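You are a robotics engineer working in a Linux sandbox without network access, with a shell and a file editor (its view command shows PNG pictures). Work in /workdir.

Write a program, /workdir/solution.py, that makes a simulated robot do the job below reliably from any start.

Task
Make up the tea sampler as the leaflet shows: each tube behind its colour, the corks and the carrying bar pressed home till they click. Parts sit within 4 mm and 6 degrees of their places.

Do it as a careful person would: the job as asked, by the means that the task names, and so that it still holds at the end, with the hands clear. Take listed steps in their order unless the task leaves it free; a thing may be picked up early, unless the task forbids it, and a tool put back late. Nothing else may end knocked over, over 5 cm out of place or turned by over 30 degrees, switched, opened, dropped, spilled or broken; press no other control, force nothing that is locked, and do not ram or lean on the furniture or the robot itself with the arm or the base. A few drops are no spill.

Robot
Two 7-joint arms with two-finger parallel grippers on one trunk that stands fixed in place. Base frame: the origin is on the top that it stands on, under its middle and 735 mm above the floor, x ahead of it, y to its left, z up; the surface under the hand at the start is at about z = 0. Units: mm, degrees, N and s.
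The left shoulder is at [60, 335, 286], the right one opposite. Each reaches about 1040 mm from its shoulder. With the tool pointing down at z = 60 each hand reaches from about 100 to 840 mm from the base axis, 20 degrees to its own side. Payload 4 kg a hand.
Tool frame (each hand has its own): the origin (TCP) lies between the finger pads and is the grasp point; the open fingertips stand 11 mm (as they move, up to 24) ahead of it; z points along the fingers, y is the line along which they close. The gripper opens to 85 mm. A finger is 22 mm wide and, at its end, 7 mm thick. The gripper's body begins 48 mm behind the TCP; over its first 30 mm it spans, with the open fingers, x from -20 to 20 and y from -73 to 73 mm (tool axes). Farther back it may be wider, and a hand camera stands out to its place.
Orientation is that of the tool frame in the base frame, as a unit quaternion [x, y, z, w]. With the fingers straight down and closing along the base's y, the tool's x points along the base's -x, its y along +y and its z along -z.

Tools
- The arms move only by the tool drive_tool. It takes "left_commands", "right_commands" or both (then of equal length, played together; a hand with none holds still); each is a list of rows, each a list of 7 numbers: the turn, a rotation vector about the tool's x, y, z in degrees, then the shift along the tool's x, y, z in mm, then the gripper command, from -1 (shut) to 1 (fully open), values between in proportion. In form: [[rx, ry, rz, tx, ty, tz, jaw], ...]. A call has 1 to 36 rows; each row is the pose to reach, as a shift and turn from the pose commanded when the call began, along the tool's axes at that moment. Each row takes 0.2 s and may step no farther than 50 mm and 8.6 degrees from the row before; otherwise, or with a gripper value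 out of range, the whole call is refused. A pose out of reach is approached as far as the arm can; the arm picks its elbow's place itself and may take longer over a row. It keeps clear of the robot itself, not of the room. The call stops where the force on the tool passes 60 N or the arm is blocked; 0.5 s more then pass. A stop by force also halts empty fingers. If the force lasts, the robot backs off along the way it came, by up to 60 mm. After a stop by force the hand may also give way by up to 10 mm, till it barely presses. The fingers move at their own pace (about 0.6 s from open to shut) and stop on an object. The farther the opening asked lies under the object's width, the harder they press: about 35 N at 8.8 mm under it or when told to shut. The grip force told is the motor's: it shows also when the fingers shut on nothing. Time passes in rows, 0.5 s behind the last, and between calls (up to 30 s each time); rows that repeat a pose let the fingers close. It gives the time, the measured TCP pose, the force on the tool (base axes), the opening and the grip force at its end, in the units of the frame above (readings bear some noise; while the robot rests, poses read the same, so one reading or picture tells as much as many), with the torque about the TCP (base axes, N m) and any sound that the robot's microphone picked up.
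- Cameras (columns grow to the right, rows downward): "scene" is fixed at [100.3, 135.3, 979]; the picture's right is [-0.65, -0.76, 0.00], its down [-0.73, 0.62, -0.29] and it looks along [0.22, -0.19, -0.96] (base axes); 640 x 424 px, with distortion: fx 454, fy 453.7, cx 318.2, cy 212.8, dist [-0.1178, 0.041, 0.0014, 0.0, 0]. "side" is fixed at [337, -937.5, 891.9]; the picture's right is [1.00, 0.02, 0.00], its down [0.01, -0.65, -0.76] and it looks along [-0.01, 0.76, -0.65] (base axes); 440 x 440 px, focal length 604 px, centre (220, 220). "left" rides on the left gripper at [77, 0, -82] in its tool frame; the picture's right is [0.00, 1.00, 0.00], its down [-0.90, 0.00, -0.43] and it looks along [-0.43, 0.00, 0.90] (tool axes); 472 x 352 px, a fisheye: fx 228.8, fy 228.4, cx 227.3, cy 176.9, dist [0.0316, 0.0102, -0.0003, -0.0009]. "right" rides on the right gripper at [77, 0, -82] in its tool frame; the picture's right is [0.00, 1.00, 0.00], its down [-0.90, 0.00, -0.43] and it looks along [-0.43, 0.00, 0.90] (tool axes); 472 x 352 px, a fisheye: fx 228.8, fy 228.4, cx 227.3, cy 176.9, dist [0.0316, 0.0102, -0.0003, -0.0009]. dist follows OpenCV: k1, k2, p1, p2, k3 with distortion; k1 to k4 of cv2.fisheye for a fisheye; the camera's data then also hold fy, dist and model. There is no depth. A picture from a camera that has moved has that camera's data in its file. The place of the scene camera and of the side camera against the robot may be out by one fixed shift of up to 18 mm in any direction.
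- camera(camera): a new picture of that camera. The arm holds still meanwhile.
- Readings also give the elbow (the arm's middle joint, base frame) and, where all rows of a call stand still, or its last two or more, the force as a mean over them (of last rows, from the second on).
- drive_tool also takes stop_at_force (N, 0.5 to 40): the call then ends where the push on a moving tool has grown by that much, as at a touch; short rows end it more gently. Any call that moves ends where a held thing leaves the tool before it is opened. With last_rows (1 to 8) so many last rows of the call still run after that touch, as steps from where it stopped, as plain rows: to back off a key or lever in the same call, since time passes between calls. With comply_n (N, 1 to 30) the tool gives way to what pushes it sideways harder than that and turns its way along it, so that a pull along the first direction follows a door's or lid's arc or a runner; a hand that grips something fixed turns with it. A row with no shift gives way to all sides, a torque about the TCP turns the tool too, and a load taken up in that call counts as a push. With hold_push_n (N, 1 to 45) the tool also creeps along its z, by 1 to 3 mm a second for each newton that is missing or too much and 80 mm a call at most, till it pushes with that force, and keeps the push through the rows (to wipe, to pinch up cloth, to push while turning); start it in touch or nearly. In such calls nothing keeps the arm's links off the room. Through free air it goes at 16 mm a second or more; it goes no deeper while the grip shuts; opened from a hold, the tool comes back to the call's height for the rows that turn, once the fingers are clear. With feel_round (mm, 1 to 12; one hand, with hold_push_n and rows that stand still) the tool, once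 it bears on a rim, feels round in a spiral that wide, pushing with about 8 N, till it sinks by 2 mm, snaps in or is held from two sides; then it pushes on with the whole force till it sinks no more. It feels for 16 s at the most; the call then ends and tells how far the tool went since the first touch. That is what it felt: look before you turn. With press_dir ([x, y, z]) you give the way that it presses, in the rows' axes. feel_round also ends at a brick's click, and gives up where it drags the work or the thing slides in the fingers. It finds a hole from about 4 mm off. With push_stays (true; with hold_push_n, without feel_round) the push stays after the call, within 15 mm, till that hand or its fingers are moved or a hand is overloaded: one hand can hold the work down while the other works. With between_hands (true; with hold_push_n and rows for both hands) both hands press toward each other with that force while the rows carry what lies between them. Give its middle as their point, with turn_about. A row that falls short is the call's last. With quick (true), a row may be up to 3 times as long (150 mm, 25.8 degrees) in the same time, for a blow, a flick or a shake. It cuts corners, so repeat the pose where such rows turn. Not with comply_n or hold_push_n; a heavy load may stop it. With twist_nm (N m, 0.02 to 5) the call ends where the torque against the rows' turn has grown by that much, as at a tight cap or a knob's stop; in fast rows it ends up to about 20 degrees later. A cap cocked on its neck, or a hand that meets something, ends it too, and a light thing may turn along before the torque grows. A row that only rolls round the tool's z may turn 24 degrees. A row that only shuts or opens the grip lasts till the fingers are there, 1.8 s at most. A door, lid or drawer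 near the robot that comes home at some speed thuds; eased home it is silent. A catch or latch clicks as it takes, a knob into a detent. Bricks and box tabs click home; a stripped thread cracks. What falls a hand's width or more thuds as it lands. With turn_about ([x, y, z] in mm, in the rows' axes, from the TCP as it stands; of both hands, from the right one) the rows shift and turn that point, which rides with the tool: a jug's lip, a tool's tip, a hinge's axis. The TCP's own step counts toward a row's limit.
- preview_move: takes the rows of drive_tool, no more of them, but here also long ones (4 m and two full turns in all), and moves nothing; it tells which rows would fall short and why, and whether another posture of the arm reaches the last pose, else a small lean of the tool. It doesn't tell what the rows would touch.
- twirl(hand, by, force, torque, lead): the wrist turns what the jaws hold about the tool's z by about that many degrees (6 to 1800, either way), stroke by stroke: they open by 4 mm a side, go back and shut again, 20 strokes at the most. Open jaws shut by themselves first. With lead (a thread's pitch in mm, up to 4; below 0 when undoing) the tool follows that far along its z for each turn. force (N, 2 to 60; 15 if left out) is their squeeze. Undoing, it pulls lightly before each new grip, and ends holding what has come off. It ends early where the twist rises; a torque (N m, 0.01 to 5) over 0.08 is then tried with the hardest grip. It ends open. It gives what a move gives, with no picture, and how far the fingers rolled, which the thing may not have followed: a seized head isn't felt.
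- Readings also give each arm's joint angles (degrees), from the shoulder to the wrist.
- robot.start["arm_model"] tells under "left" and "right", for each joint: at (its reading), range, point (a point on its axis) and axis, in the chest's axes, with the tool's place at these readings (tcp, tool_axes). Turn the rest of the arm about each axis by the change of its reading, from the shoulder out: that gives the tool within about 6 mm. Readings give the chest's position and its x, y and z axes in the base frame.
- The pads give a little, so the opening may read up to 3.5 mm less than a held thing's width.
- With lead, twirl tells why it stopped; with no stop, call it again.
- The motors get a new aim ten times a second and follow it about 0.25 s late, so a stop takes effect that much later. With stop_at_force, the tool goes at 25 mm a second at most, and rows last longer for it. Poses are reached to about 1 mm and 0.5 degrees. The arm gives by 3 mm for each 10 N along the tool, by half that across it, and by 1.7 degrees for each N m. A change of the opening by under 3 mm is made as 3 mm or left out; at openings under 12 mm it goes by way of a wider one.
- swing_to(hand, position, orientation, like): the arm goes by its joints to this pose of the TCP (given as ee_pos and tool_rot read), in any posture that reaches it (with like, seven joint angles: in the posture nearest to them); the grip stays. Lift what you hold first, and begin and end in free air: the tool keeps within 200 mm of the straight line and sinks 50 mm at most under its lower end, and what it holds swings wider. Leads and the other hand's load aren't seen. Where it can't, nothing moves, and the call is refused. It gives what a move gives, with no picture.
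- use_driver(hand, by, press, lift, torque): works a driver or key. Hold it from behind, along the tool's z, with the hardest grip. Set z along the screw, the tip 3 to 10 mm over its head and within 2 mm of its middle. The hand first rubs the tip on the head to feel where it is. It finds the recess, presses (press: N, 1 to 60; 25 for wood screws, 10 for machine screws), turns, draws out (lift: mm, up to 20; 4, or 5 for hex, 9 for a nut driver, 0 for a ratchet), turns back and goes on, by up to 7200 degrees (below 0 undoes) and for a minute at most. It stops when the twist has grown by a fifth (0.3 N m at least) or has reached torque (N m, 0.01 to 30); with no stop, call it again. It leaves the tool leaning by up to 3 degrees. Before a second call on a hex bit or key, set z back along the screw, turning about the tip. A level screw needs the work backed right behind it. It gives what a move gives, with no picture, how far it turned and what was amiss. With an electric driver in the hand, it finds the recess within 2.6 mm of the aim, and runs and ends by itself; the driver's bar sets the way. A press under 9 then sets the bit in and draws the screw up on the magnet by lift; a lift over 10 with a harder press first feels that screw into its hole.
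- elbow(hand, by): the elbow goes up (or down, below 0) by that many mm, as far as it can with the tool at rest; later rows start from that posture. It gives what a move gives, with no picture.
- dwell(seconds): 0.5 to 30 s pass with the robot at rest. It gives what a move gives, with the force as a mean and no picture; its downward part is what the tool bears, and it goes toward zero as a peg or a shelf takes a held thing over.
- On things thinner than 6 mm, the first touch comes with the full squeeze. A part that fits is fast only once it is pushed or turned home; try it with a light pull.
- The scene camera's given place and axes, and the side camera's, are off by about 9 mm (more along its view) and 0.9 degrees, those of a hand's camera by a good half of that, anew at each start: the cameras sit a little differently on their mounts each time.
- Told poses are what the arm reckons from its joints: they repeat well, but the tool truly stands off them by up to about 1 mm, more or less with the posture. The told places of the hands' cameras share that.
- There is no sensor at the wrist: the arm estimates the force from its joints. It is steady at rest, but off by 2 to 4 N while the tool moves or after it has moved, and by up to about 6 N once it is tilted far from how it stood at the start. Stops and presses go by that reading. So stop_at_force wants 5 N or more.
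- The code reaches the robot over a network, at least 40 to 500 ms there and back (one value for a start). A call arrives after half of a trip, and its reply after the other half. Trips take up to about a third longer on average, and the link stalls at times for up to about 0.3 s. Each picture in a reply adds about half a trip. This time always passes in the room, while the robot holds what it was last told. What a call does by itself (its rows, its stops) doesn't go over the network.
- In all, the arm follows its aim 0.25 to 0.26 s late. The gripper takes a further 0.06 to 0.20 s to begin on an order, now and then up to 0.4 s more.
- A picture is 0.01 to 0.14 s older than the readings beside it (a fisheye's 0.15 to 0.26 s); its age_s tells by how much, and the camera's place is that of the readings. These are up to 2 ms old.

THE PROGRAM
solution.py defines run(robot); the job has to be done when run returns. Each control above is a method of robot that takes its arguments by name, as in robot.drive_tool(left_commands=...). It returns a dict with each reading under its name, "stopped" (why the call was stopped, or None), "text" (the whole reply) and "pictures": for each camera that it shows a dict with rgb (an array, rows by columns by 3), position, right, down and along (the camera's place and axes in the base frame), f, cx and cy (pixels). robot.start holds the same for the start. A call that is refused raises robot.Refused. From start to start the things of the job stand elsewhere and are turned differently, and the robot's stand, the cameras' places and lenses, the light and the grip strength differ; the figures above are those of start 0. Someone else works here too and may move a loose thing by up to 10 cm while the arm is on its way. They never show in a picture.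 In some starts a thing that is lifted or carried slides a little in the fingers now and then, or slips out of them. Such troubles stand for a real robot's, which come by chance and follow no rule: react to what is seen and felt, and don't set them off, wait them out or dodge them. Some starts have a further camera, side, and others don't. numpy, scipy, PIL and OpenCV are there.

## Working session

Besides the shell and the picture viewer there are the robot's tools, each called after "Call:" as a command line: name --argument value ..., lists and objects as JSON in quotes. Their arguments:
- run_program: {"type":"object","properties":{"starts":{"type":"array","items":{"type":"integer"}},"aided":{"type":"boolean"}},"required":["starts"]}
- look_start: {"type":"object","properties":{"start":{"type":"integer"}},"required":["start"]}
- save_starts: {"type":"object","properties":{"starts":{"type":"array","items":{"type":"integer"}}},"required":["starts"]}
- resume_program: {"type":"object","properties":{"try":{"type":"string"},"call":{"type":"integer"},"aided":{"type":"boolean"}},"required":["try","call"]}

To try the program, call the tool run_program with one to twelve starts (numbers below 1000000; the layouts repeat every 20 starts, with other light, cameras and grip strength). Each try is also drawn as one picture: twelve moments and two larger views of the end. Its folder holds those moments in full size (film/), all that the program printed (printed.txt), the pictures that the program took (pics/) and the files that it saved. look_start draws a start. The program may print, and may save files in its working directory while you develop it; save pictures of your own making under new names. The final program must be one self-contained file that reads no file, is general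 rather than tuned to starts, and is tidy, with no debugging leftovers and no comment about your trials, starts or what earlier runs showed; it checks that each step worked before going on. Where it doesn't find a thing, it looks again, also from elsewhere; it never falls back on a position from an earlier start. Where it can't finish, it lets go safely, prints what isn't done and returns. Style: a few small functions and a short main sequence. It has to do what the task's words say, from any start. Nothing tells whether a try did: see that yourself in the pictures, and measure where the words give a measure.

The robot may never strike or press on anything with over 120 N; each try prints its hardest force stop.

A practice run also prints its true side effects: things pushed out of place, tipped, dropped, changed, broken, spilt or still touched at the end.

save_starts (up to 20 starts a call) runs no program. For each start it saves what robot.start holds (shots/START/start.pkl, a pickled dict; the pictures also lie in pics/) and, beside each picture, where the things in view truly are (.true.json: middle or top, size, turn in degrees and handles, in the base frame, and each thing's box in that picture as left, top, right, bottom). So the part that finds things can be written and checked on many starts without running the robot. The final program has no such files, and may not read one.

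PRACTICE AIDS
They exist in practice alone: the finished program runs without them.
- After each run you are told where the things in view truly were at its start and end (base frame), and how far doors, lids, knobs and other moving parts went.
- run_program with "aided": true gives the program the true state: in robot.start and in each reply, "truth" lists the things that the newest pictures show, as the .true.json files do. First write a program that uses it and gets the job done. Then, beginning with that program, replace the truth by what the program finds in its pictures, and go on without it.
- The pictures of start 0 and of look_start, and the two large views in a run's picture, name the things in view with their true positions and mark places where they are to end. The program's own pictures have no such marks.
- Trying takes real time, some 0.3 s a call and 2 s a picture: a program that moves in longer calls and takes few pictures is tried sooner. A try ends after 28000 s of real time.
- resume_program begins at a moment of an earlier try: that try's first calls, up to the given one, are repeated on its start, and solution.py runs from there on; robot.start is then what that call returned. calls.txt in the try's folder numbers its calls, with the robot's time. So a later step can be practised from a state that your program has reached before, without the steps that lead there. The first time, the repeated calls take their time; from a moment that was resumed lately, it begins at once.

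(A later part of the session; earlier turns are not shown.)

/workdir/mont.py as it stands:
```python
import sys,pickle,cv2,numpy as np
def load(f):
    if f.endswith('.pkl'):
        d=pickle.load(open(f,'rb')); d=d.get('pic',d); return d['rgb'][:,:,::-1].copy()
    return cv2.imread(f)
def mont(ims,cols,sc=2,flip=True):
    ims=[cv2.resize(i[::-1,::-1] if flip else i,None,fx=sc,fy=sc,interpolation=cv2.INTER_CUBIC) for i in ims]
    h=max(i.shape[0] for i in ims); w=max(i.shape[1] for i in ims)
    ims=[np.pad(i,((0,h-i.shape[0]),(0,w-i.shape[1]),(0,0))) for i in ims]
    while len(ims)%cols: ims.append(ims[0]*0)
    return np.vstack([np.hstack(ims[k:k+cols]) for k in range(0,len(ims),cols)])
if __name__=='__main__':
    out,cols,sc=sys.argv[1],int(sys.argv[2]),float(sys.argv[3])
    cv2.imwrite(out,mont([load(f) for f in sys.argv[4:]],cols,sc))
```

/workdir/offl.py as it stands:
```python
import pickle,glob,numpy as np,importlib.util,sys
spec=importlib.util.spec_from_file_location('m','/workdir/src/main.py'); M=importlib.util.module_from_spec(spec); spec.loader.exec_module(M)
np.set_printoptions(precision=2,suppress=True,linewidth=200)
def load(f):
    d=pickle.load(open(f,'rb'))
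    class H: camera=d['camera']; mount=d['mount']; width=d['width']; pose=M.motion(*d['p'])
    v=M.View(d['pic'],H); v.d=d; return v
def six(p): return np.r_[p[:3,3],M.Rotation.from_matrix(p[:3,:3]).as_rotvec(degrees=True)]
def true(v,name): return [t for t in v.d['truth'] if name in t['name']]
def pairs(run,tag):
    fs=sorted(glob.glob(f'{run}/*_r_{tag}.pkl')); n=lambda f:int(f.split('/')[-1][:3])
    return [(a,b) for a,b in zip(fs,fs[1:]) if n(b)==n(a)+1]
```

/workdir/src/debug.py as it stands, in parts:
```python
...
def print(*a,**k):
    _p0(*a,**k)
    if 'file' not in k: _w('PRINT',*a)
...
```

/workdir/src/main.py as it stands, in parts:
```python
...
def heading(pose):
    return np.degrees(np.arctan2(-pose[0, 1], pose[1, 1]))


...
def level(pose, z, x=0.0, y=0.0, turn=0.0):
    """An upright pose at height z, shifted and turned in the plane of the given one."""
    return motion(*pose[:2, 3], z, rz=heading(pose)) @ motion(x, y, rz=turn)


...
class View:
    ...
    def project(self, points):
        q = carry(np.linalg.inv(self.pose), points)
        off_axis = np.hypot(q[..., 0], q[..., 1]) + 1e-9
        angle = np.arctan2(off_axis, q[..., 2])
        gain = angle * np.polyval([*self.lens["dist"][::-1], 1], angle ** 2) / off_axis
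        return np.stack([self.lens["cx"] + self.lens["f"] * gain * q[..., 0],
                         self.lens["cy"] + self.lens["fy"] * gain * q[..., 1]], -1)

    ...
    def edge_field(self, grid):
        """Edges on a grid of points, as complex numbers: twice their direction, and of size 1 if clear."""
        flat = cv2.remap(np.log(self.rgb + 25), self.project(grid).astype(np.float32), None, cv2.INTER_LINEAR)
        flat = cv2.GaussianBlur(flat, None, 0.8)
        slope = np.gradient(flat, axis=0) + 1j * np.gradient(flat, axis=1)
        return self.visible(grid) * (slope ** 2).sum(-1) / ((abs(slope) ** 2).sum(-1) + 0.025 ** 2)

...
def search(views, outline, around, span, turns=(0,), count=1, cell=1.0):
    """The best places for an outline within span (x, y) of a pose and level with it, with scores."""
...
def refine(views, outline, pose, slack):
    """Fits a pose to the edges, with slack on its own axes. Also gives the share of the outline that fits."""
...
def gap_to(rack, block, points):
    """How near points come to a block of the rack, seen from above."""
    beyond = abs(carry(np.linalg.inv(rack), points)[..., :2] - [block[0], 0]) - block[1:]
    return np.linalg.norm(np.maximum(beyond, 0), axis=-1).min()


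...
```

```bash
cd /workdir && python3 summ.py runs/027* | cut -c1-420; cl() { sed "s/'head pan, tilt: \[[^]]*\]'//; s/ el \[.*\] j [-0-9 ]*//; s/'stops so far[^']*'//; s/(the readings.*//" | cut -c1-190; }; n=$(grep -n "PRINT cork: it slipped" runs/027_start119/log.txt | head -1 | cut -d: -f1); sed -n "$((n-5)),$((n+32))p" runs/027_start119/log.txt | cl | grep -v "is_in_place\|PIC"; n=$(grep -n "PRINT cork: the rack" runs/027_start129/log.txt | head -1 | cut -d: -f1); sed -n "$((n-16)),$((n+4))p" runs/027_start129/log.txt | cl
```

```text
027_start102 RIM cork [-0.08 0.29 1.6 ] |cork: the fingers missed it
027_start103 
027_start104 RIM cork [0.02 0.18 2.75] |SLID cork[0.2, -0.0, -2.9, -0.0, -0.0, 0.0]|RIM cork [-0.07 0.57 0.19] |SLID cork[-0.4, 0.0, -4.8, 0.0, -0.0, -0.0]
027_start107 SLID hole plate[0.6, -0.1, -5.3, 0.0, 0.0, -0.5]
027_start110 
027_start112 cork: none is in sight
027_start113 SLID cork[-0.1, -0.0, -2.4, -0.0, -0.0, 0.0]|RIM cork [0.22 0.33 1.46] 
027_start114 
027_start115 RIM tube [-0.14 0.35 -0.94] |RIM tube [ 0.4 -0.25 -0.1 ] |RIM cork [0.13 0.27 0.56] |RIM cork [-0.05 0.33 0.97] |RIM cork [0.06 0.7 0.36] |RIM cork [-0.11 0.71 1.7 ] 
027_start118 
027_start119 #275 525.2 r line_up ['heard: thud', 'stopped in row 4 (right hand): the held thing left th|cork: it slipped from the fingers|is_in_place cork 43.0 False|cork: the fingers missed it|cork: the fingers missed it|cork: the fingers missed it|cork: the fingers missed it|cork: the fingers missed it|cork: the fingers missed it|cork: the fingers missed it|cork: the fingers missed it|Stopped (no success with the 
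027_start129 REFIND|REFIND|REFIND|REFIND|REFIND|REFIND|REFIND|REFIND|cork: the rack's labels don't show|is_in_place cork 86.0 False
#272 520.4 r pick   [301.0, -315.4, 44.6] F [2.2, -0.8, -2.0] w 26.7 28.1
#273 521.8 r pick   [301.7, -315.5, 75.1] F [2.1, 0.4, -0.3] w 26.7 28.3
    pick cork held [ 0.96  0.   -9.55 -3.91 -3.84 90.01]
#274 523.8 r line_up   [300.8, -315.3, 203.5] F [0.4, 0.8, -0.2] w 26.7 28.8
#275 525.2 r line_up   [343.9, -205.8, 202.9] F [-0.6, -0.8, -2.1] w 0.0 19.9['heard: thud', 'stopped in row 4 (right hand): the held thing left the tool; the commanded pose is now the measu
PRINT cork: it slipped from the fingers
    look_at_rack rack [421.   -56.3   -0.46] share 0.96
    locate cork_outline [422.02 -14.02 136.     0.     0.    -0.46] score 0.11 d [ 0.68 -0.72  0.    0.    0.    0.  ] TRUE yellow tea tube d [ 1.02 -2.02 14.  ] yaw -81.0 tilt 0
    look_at_rack rack [421.01 -56.28  -0.43] share 0.98
    locate cork_outline [420.19 -15.56 136.     0.     0.    -0.43] score 0.16 d [-1.12 -2.29  0.    0.    0.    0.  ] TRUE yellow tea tube d [-0.81 -3.56 14.  ] yaw -81.0 tilt 0
#282 535.3 r find   [378.8, -371.1, 260.0] F [0.3, 0.4, -1.6] w 85.3 0.0
#284 538.0 r find   [378.7, -371.1, 260.4] F [0.2, -0.4, -0.7] w 85.3 0.1
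    search (299,-375):0.75 (381,-244):0.58 (473,-433):0.27 (499,-291):0.27 (382,-218):0.26 (499,-204):0.26 (427,-432):0.25 (476,-310):0.24 (370,-431):0.23 (222,-432):0.22 (382,-180):0.22 (29
    choose_grip turn -60 tilt 5 reach 266
#286 540.7 r inspect   [295.0, -369.5, 199.6] F [0.8, -1.1, 0.0] w 40.0 0.2
#287 546.3 r inspect  {'stop_at_force': 12} [294.7, -369.7, 84.8] F [0.2, -0.8, -0.2] w 40.0 0.1
    locate cork_outline [ 300.48 -375.53   35.      0.      0.     -0.43] score 0.65 d [ 1.84 -0.13  0.    0.    0.    0.  ] TRUE cork d [-0.52 -1.53  0.  ] yaw -90.0 tilt 0
#289 548.5 r pick  {'stop_at_force': 12} [301.0, -377.7, 70.2] F [-0.4, -0.5, -1.3] w 40.0 0.0
#290 550.8 r pick  {'stop_at_force': 8} [300.0, -375.7, 45.2] F [1.4, -0.2, -0.2] w 40.0 0.0
#291 552.4 r pick   [300.4, -375.5, 44.9] F [1.1, -0.6, -0.5] w 26.5 29.2
#292 554.0 r pick   [300.1, -375.1, 75.1] F [-0.3, -1.9, -0.9] w 26.5 28.6
    pick cork held [ 0.9  -0.   -9.86 -3.78 -3.87 89.93]
#293 555.9 r line_up   [299.9, -375.2, 203.0] F [2.4, -0.7, -0.1] w 26.5 28.8
#294 559.0 r line_up   [421.1, -13.2, 203.4] F [-0.2, -0.5, 1.1] w 26.5 28.6
#295 560.2 r line_up  {'stop_at_force': 12} [421.0, -13.8, 200.3] F [0.3, -1.5, -0.7] w 26.5 29.1
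    look_at_rack rack [421.27 -56.49  -0.4 ] share 0.99
    locate cork_outline [420.93 -13.88 191.25  -0.13   0.    -0.21] score 0.24 d [-0.06  0.    0.85  0.    0.   -0.  ] TRUE cork d [ 0.93 -1.88  0.25] yaw -120.0 tilt 1
#310 554.3 r refind_rack   [310.3, -13.2, 319.7] F [1.6, 0.6, -1.0] w 26.8 30.2[]
#311 PIC 072_r_refind_rack
    locate labels_outline [370.9   47.62  33.     0.     0.     0.15] score 0.86 d [-0.08  0.65  0.    0.    0.    0.1 ] 
#312 556.9 r line_up   [370.6, 134.5, 202.9] F [0.5, 0.2, -0.7] w 26.8 29.3[]
#313 558.0 r line_up  {'stop_at_force': 12} [370.0, 134.2, 199.7] F [1.2, -1.0, -0.2] w 26.8 29.8[]
#314 PIC 073_r_line_up
#315 559.5 r refind_rack   [370.9, 134.2, 203.3] F [0.7, -0.4, -0.3] w 26.8 29.8[]
#316 561.5 r refind_rack   [240.3, 46.8, 320.1] F [1.2, -0.2, -0.7] w 26.8 29.6[]
#317 PIC 074_r_refind_rack
    locate labels_outline [370.03  91.36  33.     0.     0.     1.03] score 0.64 d [-0.76 43.74  0.    0.    0.    0.88] 
#318 563.9 r refind_rack   [391.0, 107.6, 319.9] F [-0.2, 0.3, 0.1] w 26.8 29.7[]
#319 PIC 075_r_refind_rack
    locate labels_outline [229.78 115.84  33.     0.     0.    -1.35] score 0.54 d [-140.94   68.59    0.      0.      0.     -1.5 ] 
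#320 566.3 r refind_rack   [310.6, -12.7, 320.2] F [0.6, 1.2, 0.0] w 26.8 29.8[]
#321 PIC 076_r_refind_rack
    locate labels_outline [370.91  47.38  33.     0.     0.     0.15] score 0.85 d [ 0.01 -0.24  0.    0.    0.    0.  ] 
PRINT cork: the rack's labels don't show
#322 569.4 r put_back   [250.4, -273.5, 202.7] F [0.2, 1.6, 0.2] w 26.8 30.2[]
#323 575.5 r put_back  {'stop_at_force': 12} [251.3, -274.1, 75.0] F [1.2, 0.2, 1.6] w 26.8 29.7[]
#324 578.2 r put_back  {'stop_at_force': 8} [251.0, -273.6, 44.6] F [0.0, 0.2, 0.1] w 26.8 29.7[, 'stopped in row 10 (right hand): touch']
#325 579.8 r let_go   [251.0, -273.5, 44.5] F [-0.1, 0.2, -0.1] w 38.4 0.1[]
```

```bash
cd /workdir && grep -n "TRUE cork" runs/027_start119/log.txt | tail -4 | cut -c1-200; ls runs/027_start119/*inspect.pkl | tail -3; python3 mont.py v/a.png 2 1.5 runs/027_start129/073*.pkl runs/027_start129/074*.pkl $(ls runs/027_start119/*inspect.pkl | tail -2); python3 - <<'EOF'
from offl import *
last=None
for f in sorted(glob.glob('runs/027_start104/[0-9]*.pkl')):
    v=load(f); t=true(v,'rack')
    if t and (t[0]['centre'],t[0]['yaw'])!=last: last=(t[0]['centre'],t[0]['yaw']); print(f[-22:],last,[b['centre'] for b in true(v,'board')])
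v=load(glob.glob('runs/027_start129/073*.pkl')[0]); print(M.refine([v],M.labels_outline,v.d['rack'],[3,3,0,0,0,.3])[1])
EOF
```

```text
562:    locate cork_outline [ 375.92 -242.73   35.      0.      0.     -0.59] score 0.70 d [-5.1   0.42  0.    0.    0.   -0.  ] TRUE cork d [-5.08 -2.73  0.  ] yaw -55.0 tilt 180
578:    locate cork_outline [ 385.83 -238.73   35.      0.      0.     -0.59] score 0.55 d [ 2.76 -1.48  0.    0.    0.   -0.  ] TRUE cork d [4.83 1.27 0.  ] yaw -55.0 tilt 180
594:    locate cork_outline [ 376.69 -234.05   35.      0.      0.     -0.59] score 0.53 d [-4.43  5.11  0.    0.    0.   -0.  ] TRUE cork d [-5.31  5.95  0.  ] yaw -54.0 tilt 180
610:    locate cork_outline [ 376.44 -239.86   35.      0.      0.     -0.59] score 0.68 d [-2.61  4.29  0.    0.    0.   -0.  ] TRUE cork d [-4.56  0.14  0.  ] yaw -54.0 tilt 180
runs/027_start119/088_r_inspect.pkl
runs/027_start119/091_r_inspect.pkl
runs/027_start119/094_r_inspect.pkl
04/001_l_find_rack.pkl ([413.0, -4.0, 79.0], -90.0) [[351.0, -4.0, 16.0]]
art104/014_r_enter.pkl ([414.0, -4.0, 79.0], -90.0) [[351.0, -4.0, 16.0]]
/082_r_is_in_place.pkl ([412.0, -5.0, 79.0], -90.0) [[350.0, -1.0, 16.0]]
0.43333333333333335
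```

View /workdir/v/a.png

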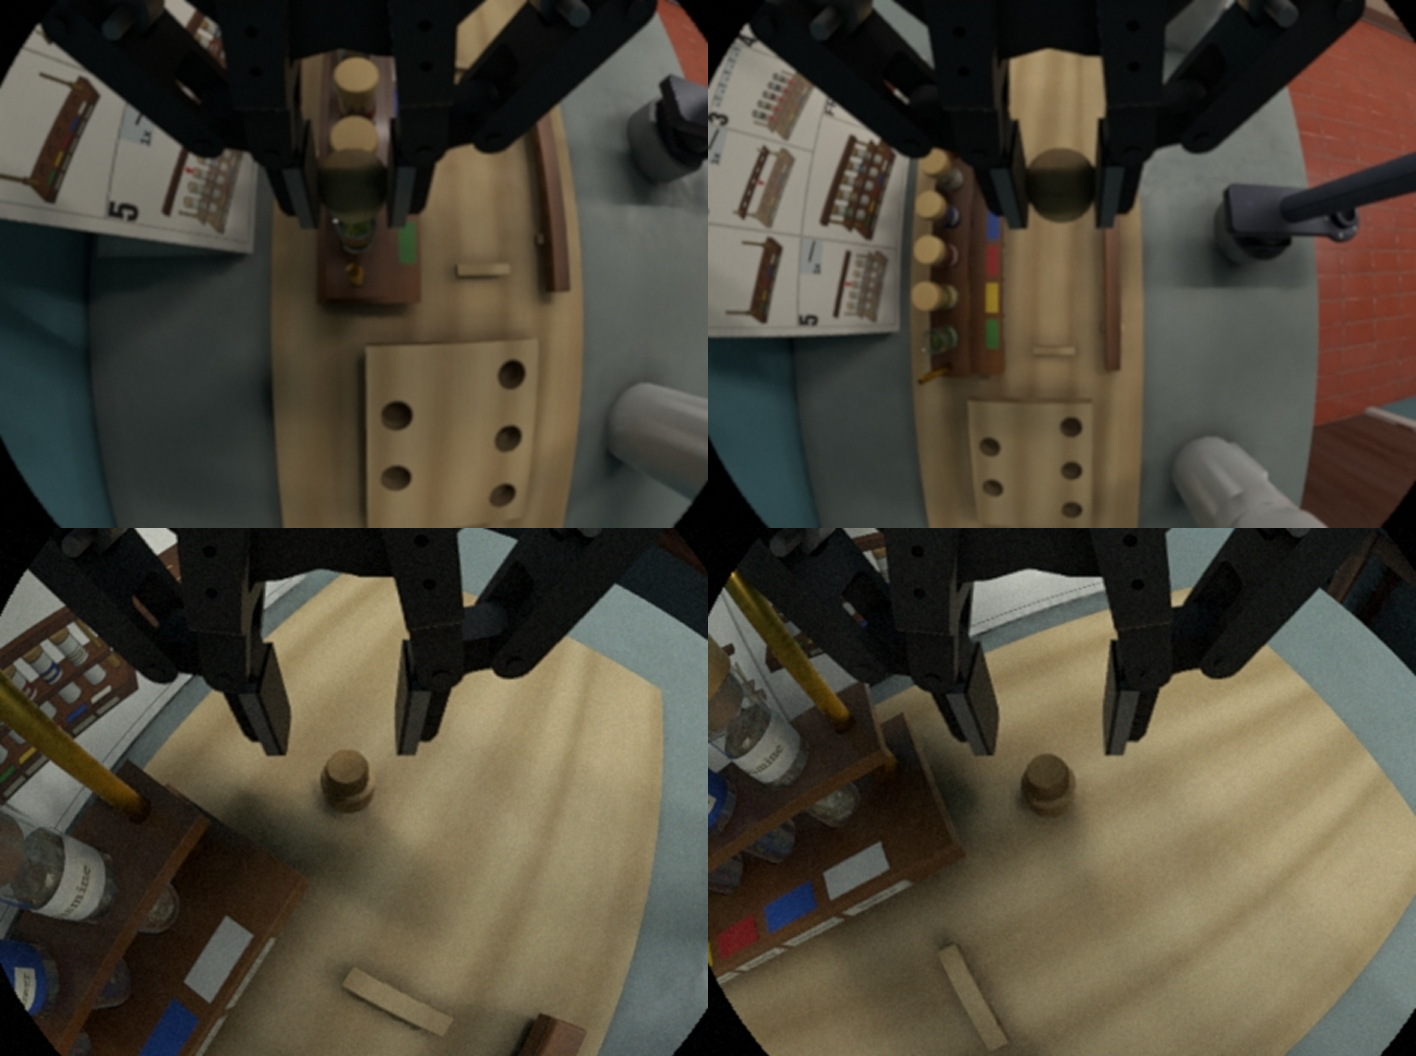

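```bash
cd /workdir && cl() { sed "s/'head pan, tilt: \[[^]]*\]'//; s/ el \[.*\] j [-0-9 ]*//; s/'stops so far[^']*'//; s/(the readings.*//" | cut -c1-170; }; python3 - <<'EOF'
from offl import *
import collections,re
for run in sorted(glob.glob('runs/021*')):
    seen=[]
    for f in sorted(glob.glob(run+'/[0-9]*.pkl')):
        for t in true(load(f),'cork'):
            k=(tuple(int(x) for x in t['centre']),t['tilt'])
            if t['centre'][2]<60 and all(np.linalg.norm(np.subtract(k[0],s[0]))>8 for s in seen): seen.append(k)
    print(run[-7:],seen[5:])
C=collections.Counter()
for run in sum((glob.glob('runs/'+p) for p in('019*','020*','022*','026*','027*')),[]):
    first=False;ev=[]
    for l in open(run+'/log.txt'):
        s=l.strip()
        if s.startswith('pick '): ev=[]
        if s.startswith('enter '): ev.append(' True off' in s)
        if s.startswith('is_in_place') and ev:
            k=' '.join(s.split()[1:-1]); C[k,'n']+=1; C[k,'rim']+=not ev[0]; ev=[]
print({k:f"{C[k,'rim']}/{C[k,'n']}" for k,_ in sorted(C)})
EOF
grep "r pick " runs/027_start119/log.txt | tail -8 | cl; awk '/PIC 07[89]_r/,/PIC 082/' runs/027_start104/log.txt | cl | tail -24
```

```text
start40 [((251, -192, 22), 180), ((460, -234, 22), 71), ((357, -263, 22), 180)]
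start41 [((438, -184, 22), 180), ((276, -116, 22), 180), ((132, -214, 13), 180)]
start42 [((249, -204, 22), 180), ((255, -282, 22), 180), ((434, -235, 22), 180)]
start43 [((263, -144, 22), 94), ((364, -165, 22), 71)]
start44 [((326, -167, 22), 71), ((138, -279, 13), 180)]
start48 [((190, -130, 22), 180), ((292, -123, 23), 94), ((379, -264, 22), 180)]
{'carrying bar 0': '0/50', 'cork -43.0': '3/51', 'cork -86.0': '8/51', 'cork 0.0': '4/51', 'cork 43.0': '5/51', 'cork 86.0': '9/51', 'hole plate 0': '0/52', 'tube -43.0': '1/55', 'tube -86.0': '0/52', 'tube 0.0': '3/52', 'tube 43.0': '0/52', 'tube 86.0': '2/52'}
#387 740.3 r pick  {'stop_at_force': 12} [376.6, -234.0, 70.5] F [-0.8, 0.4, -0.3] w 40.5 0.0
#388 742.5 r pick  {'stop_at_force': 8} [376.2, -234.1, 45.1] F [2.2, -0.2, 0.1] w 40.5 0.0
#389 744.1 r pick   [376.6, -234.0, 46.0] F [3.4, 0.1, 2.8] w 20.0 28.8
#390 745.7 r pick   [376.6, -233.9, 45.0] F [2.2, -0.5, 0.5] w 39.6 0.1
#399 763.2 r pick  {'stop_at_force': 12} [376.6, -240.1, 70.7] F [0.7, 0.7, 0.7] w 40.5 0.0
#400 765.4 r pick  {'stop_at_force': 8} [375.8, -240.1, 44.8] F [1.8, -2.6, 0.0] w 40.5 0.1
#401 767.0 r pick   [376.3, -240.0, 46.3] F [0.1, -1.3, 3.4] w 20.4 28.6
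#402 768.8 r pick   [376.5, -239.9, 45.2] F [0.2, -1.3, 0.8] w 40.0 0.3
#352 561.3 r pick   [240.7, -3.1, 71.0] F [0.9, -0.1, -0.6] w 17.9 43.8
    pick carrying bar held [ 0.06  0.   -9.44  0.13  0.13 89.91]
#353 562.9 r line_up   [240.4, -3.4, 200.8] F [1.7, -0.3, 1.9] w 17.9 44.1
#354 564.1 r line_up   [291.7, -3.4, 200.2] F [1.4, -0.2, 2.3] w 17.9 44.0
#355 PIC 080_r_line_up
    look_at_rack rack [421.93  -3.77  -0.07] share 0.99
    see_held carrying bar slid [-0.  0.  0. -0. -0.  0.]
#356 566.0 r enter   [422.3, -3.8, 200.7] F [3.7, 0.1, 1.5] w 17.9 43.8
       err [ 0.37 -0.11  0.26] [-0.   -0.   -0.02]
#357 567.6 r enter  {'stop_at_force': 8} [421.8, -3.7, 184.1] F [1.9, -2.5, -0.2] w 17.9 43.5
       err [-0.13 -0.01 -0.34] [-0.   -0.   -0.02]
#358 571.2 r enter  {'stop_at_force': 5} [422.4, -3.6, 174.1] F [2.1, 1.7, 0.5] w 17.9 43.4['stopped in row 15 (right hand): touch']
       err [0.47 0.09 3.66] [-0.   -0.   -0.02]
#359 PIC 081_r_enter
    see_held carrying bar slid [-0.  0.  0. -0. -0.  0.]
#360 589.1 r enter  {'hold_push_n': 10, 'feel_round': 4} [426.3, -3.4, 163.9] F [-3.4, -1.9, 8.8] w 17.9 43.8['the right tool went since the first touch: [4.3, 0.0, 0.4]'
    enter carrying bar True off [  4.17   0.3  -11.54] clicked False
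#361 590.4 r insert  {'stop_at_force': 8} [426.5, -4.1, 163.0] F [0.6, -2.6, -0.4] w 17.9 43.6['heard: snap', 'stopped in row 3 (right hand): touch']
    press True
#362 591.8 r let_go   [426.8, -2.9, 164.0] F [0.7, 2.0, 0.2] w 29.9 0.6
#363 592.9 r is_in_place   [426.8, -3.4, 239.9] F [1.9, 0.5, -0.4] w 29.9 0.0
#364 594.1 r is_in_place swing_to  [426.8, -3.3, 239.8] F [2.9, -0.8, 0.0] w 29.9 0.0
#365 595.1 r is_in_place   [421.6, -3.8, 230.3] F [1.3, 0.8, 2.2] w 29.9 0.0
#366 PIC 082_r_is_in_place
```

```bash
cd /workdir && cat > fallen.py <<'EOF'
from offl import *
out=[];crops=[]
import cv2
for run in sorted(glob.glob('runs/021*'))+['runs/027_start119']:
    fs=sorted(glob.glob(run+'/[0-9]*_r_find.pkl'))
    done=set()
    for a,b in pairs(run,'find'):
        va,vb=load(a),load(b); ts=[t for t in true(vb,'cork') if t['tilt']>30 and t['centre'][2]<40]
        key=tuple((tuple(t['centre'])) for t in ts)
        if not ts or key in done: continue
        done.add(key)
        area=M.level(vb.d['rack'],35,-80,-265)
        pl=M.search([va,vb],M.cork_outline,area,(160,170),count=12)
        for t in ts:
            c=np.array(t['centre']); k=min(range(12),key=lambda k:np.linalg.norm(pl[k][0][:2,3]-c[:2]))
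            print(b[9:-11],t['tilt'],c,'rank',k,'score %.2f'%pl[k][1],'d',pl[k][0][:2,3]-c[:2])
            if t['tilt']<120:
                for v in(va,vb):
                    u=np.rint(v.project(c)).astype(int); im=np.pad(v.rgb,((30,30),(30,30),(0,0)))[u[1]+6:u[1]+54,u[0]+6:u[0]+54]
                    if im.shape[:2]==(48,48): crops.append(im[:,:,::-1].astype(np.uint8))
from mont import mont
cv2.imwrite('v/a.png',mont(crops[:16],8,3.5))
EOF
python3 fallen.py
```

```text
start40/013 180 [ 251. -192.   22.] rank 4 score 0.50 d [6.98 1.44]
start40/016 180 [ 251. -192.   22.] rank 4 score 0.54 d [5.98 0.44]
start40/016 71 [ 460. -234.   22.] rank 3 score 0.66 d [-7.96  0.71]
start40/019 180 [ 251. -192.   22.] rank 0 score 0.68 d [0.98 6.43]
start40/019 180 [ 357. -263.   22.] rank 3 score 0.38 d [23.08  5.61]
start40/019 71 [ 460. -234.   22.] rank 7 score 0.32 d [-5.96  3.71]
start41/013 180 [ 438. -184.   22.] rank 4 score 0.65 d [-2.63  3.99]
start41/016 180 [ 276. -116.   22.] rank 5 score 0.44 d [3.43 1.13]
start41/016 180 [ 438. -184.   22.] rank 3 score 0.67 d [-2.63  3.99]
start41/019 180 [ 276. -116.   22.] rank 1 score 0.63 d [ 1.44 20.13]
start41/019 180 [ 132. -214.   13.] rank 7 score 0.31 d [173.32 -20.9 ]
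start41/019 180 [ 438. -184.   22.] rank 2 score 0.58 d [-10.62  22.99]
start42/013 180 [ 249. -204.   22.] rank 4 score 0.56 d [2.75 0.64]
start42/016 180 [ 249. -204.   22.] rank 4 score 0.55 d [4.75 1.64]
start42/016 180 [ 255. -282.   22.] rank 3 score 0.70 d [2.77 1.64]
start42/019 180 [ 249. -204.   22.] rank 0 score 0.60 d [ 2.74 21.64]
start42/019 180 [ 255. -282.   22.] rank 1 score 0.59 d [0.77 9.64]
start42/019 180 [ 434. -235.   22.] rank 2 score 0.55 d [-3.25  7.7 ]
start43/012 94 [ 263. -144.   22.] rank 9 score 0.25 d [18.26 -3.65]
start43/022 71 [ 364. -165.   22.] rank 1 score 0.58 d [ 0.26 21.16]
start44/013 71 [ 326. -167.   22.] rank 4 score 0.69 d [ 8.41 -3.32]
start44/019 71 [ 326. -167.   22.] rank 2 score 0.54 d [ 2.5 24.7]
start44/019 180 [ 138. -279.   13.] rank 9 score 0.29 d [167.    -7.22]
start48/013 180 [ 190. -130.   22.] rank 4 score 0.37 d [3.64 0.38]
start48/016 94 [ 292. -123.   23.] rank 3 score 0.52 d [0.66 0.11]
start48/016 180 [ 190. -130.   22.] rank 5 score 0.37 d [3.65 1.38]
start48/019 94 [ 292. -123.   23.] rank 1 score 0.55 d [-3.27 23.12]
start48/019 180 [ 190. -130.   22.] rank 0 score 0.70 d [0.66 5.38]
start48/019 180 [ 379. -264.   22.] rank 3 score 0.43 d [-4.7   7.88]
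start119/067 180 [ 381. -241.   22.] rank 1 score 0.58 d [-0.38 -2.99]
start119/075 180 [ 381. -240.   22.] rank 0 score 0.60 d [ 1.03 -2.21]
start119/090 180 [ 382. -240.   22.] rank 0 score 0.65 d [-0.94  0.8 ]
```

View /workdir/v/a.png

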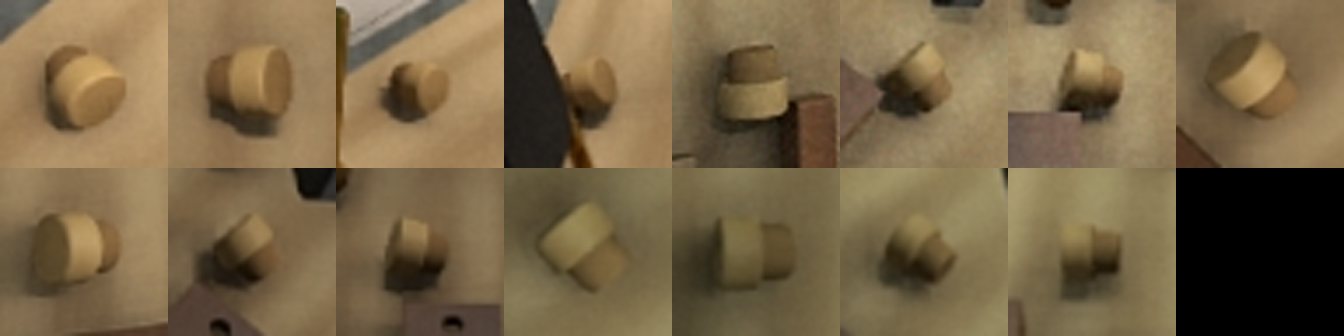

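```bash
cd /workdir && cat > posture.py <<'EOF'
from offl import *
import cv2,time
from itertools import product
from multiprocessing import Pool
from mont import mont
motion,carry,between,ring,line,level=M.motion,M.carry,M.between,M.ring,M.line,M.level
def cork_shape(eye):
    side = np.array([-eye[1], eye[0]]) / np.hypot(*eye[:2])
    rows = np.vstack([ring(0, z, radius, 30) for z, radius in ((-1, 12.7), (-14, 13.4), (-26, 9.7))]
                     + [line((*s * r * side, z), (*s * r * side, z - 13), 2.5) for z, r in ((0, 13.3), (-13, 10)) for s in (-1, 1)])
    x, y, z = (rows[:, :3] + np.linspace(0.005, 0.1, 20)[:, None, None] * (eye - rows[:, :3])).T
    return rows[~((abs(z + 13) < 12) & (np.hypot(x, y) < np.where(z > -13.5, 12.5, 9.3))).any(1)]
def flattened(outline, pose, eye):
    rows = outline(carry(np.linalg.inv(pose), eye))
    a, b = (carry(pose, rows[:, :3] + k * rows[:, 3:]) - eye for k in (0, 0.1))
    a, b = (eye[0] + 1j * eye[1] - eye[2] * (p[:, 0] + 1j * p[:, 1]) / p[:, 2] for p in (a, b))
    return a, (b - a) / abs(b - a)
def agreement(field, spots, directions, half):
    kernel = np.zeros((2 * half + 1,) * 2, complex)
    np.add.at(kernel, (np.rint(spots.real).astype(int) + half, np.rint(spots.imag).astype(int) + half), -directions ** 2)
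    return sum(cv2.filter2D(np.float32(side(field)), -1, np.float32(side(kernel))) for side in (np.real, np.imag))
POST=[(0,0),(180,0)]+list(product((71,94),range(0,360,15)))
def posture(views, guess, span=26, half=30):
    around=level(guess,22)
    xs=np.arange(-span-half,span+half+1.)
    grid=np.stack(np.meshgrid(xs,xs,[0.],indexing='ij'),-1)[:,:,0]
    fields=[v.edge_field(carry(around,grid)) for v in views]
    res=[]
    for lean,turn in POST:
        p=motion(rz=turn)@motion(ry=-lean)@motion(z=13)
        s=0
        for v,f in zip(views,fields):
            a,d=flattened(cork_shape,p,between(around,v.pose)[:3,3])
            s=s+agreement(f,a,d,half)/len(a)/len(views)
        s=s[half:-half,half:-half]; i,j=np.unravel_index(np.argmax(s),s.shape)
        res.append((s[i,j],lean,turn,around@motion(i-span,j-span)))
    return res
def one(ab):
    va,vb=load(ab[0]),load(ab[1]); T=[t for t in true(vb,'cork') if t['centre'][2]<40]
    if not T: return []
    pl=M.search([va,vb],M.cork_outline,M.level(vb.d['rack'],35,-80,-265),(160,170),count=12)
    pl=[(p,s) for p,s in pl if s>0.3 and M.gap_to(vb.d['rack'],M.BASE,p[:3,3])>5][:6]
    out=[]
    for p,s in pl:
        r=posture([va,vb],p); best=max(r,key=lambda x:x[0])
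        t=min(T,key=lambda t:np.linalg.norm(np.array(t['centre'][:2])-best[3][:2,3])); d=best[3][:2,3]-t['centre'][:2]
        out.append(dict(f=ab[1],ring=s,up=r[0][0],down=r[1][0],lie=max(x[0] for x in r[2:]),lean=best[1],turn=best[2]+M.heading(p),d=d,tilt=t['tilt'],yaw=t['yaw'],pos=best[3]))
    return out
if __name__=='__main__':
    P=[]
    for run in sorted(glob.glob('runs/021*')+glob.glob('runs/026*')+glob.glob('runs/027*')): P+=pairs(run,'find')
    t0=time.time()
    with Pool(2) as pool: R=sum(pool.map(one,P),[])
    print(len(P),len(R),time.time()-t0); pickle.dump(R,open('posture.pkl','wb'))
EOF
python3 posture.py; cat > posture2.py <<'EOF'
import pickle,numpy as np,collections
np.set_printoptions(precision=2,suppress=True,linewidth=200)
R=pickle.load(open('posture.pkl','rb')); G=collections.defaultdict(list)
for r in R:
    e=np.linalg.norm(r['d']); k='none' if e>12 else {0:'up',180:'down'}.get(r['tilt'],'lie')
    G[k].append(r)
for k,v in G.items():
    print(k,len(v),collections.Counter(r['lean'] for r in v))
    for q in('ring','up','down','lie'): print('   ',q,np.percentile([r[q] for r in v],[0,5,50,95,100]))
    if k!='none':
        print('    margin',np.percentile([r[k]-max(r[q] for q in('up','down','lie') if q!=k) for r in v],[0,2,10,50]),'err',np.percentile([np.linalg.norm(r['d']) for r in v],[50,90,100]))
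print([(r['f'][9:20],r['tilt'],r['yaw'],r['lean'],round(r['turn'])) for r in G['lie']])
EOF
python3 posture2.py
```

```text
237 906 134.77414226531982
up 581 Counter({0: 577, 180: 2, 71: 1, 94: 1})
    ring [0.3  0.35 0.76 0.92 0.94]
    up [0.24 0.52 0.67 0.85 0.89]
    down [0.24 0.41 0.51 0.61 0.68]
    lie [0.26 0.33 0.38 0.52 0.57]
    margin [-0.2   0.02  0.07  0.15] err [ 1.73  3.36 11.97]
down 40 Counter({0: 20, 180: 16, 71: 4})
    ring [0.3  0.34 0.58 0.74 0.79]
    up [0.31 0.36 0.62 0.7  0.77]
    down [0.35 0.36 0.6  0.72 0.75]
    lie [0.27 0.3  0.38 0.69 0.74]
    margin [-0.16 -0.13 -0.08 -0.01] err [2.58 5.22 8.71]
lie 10 Counter({0: 5, 71: 4, 94: 1})
    ring [0.38 0.39 0.56 0.68 0.69]
    up [0.38 0.38 0.49 0.68 0.68]
    down [0.35 0.36 0.4  0.59 0.59]
    lie [0.43 0.43 0.5  0.65 0.67]
    margin [-0.1  -0.1  -0.09  0.01] err [1.88 7.8  8.12]
none 275 Counter({0: 234, 71: 28, 180: 7, 94: 6})
    ring [0.3  0.31 0.42 0.78 0.97]
    up [0.14 0.25 0.57 0.63 0.66]
    down [0.13 0.24 0.48 0.53 0.66]
    lie [0.21 0.24 0.38 0.49 0.55]
[('start40/016', 71, -91.0, 71, 0), ('start43/018', 94, 169.0, 94, 270), ('start43/022', 71, -101.0, 71, 270), ('start44/013', 71, 84.0, 0, 0), ('start44/016', 71, 84.0, 0, 0), ('start44/016', 71, 84.0, 0, 0), ('start44/019', 71, 84.0, 71, 270), ('start44/023', 71, 84.0, 71, 180), ('start48/016', 94, -93.0, 0, 0), ('start48/016', 94, -93.0, 0, 0)]
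```

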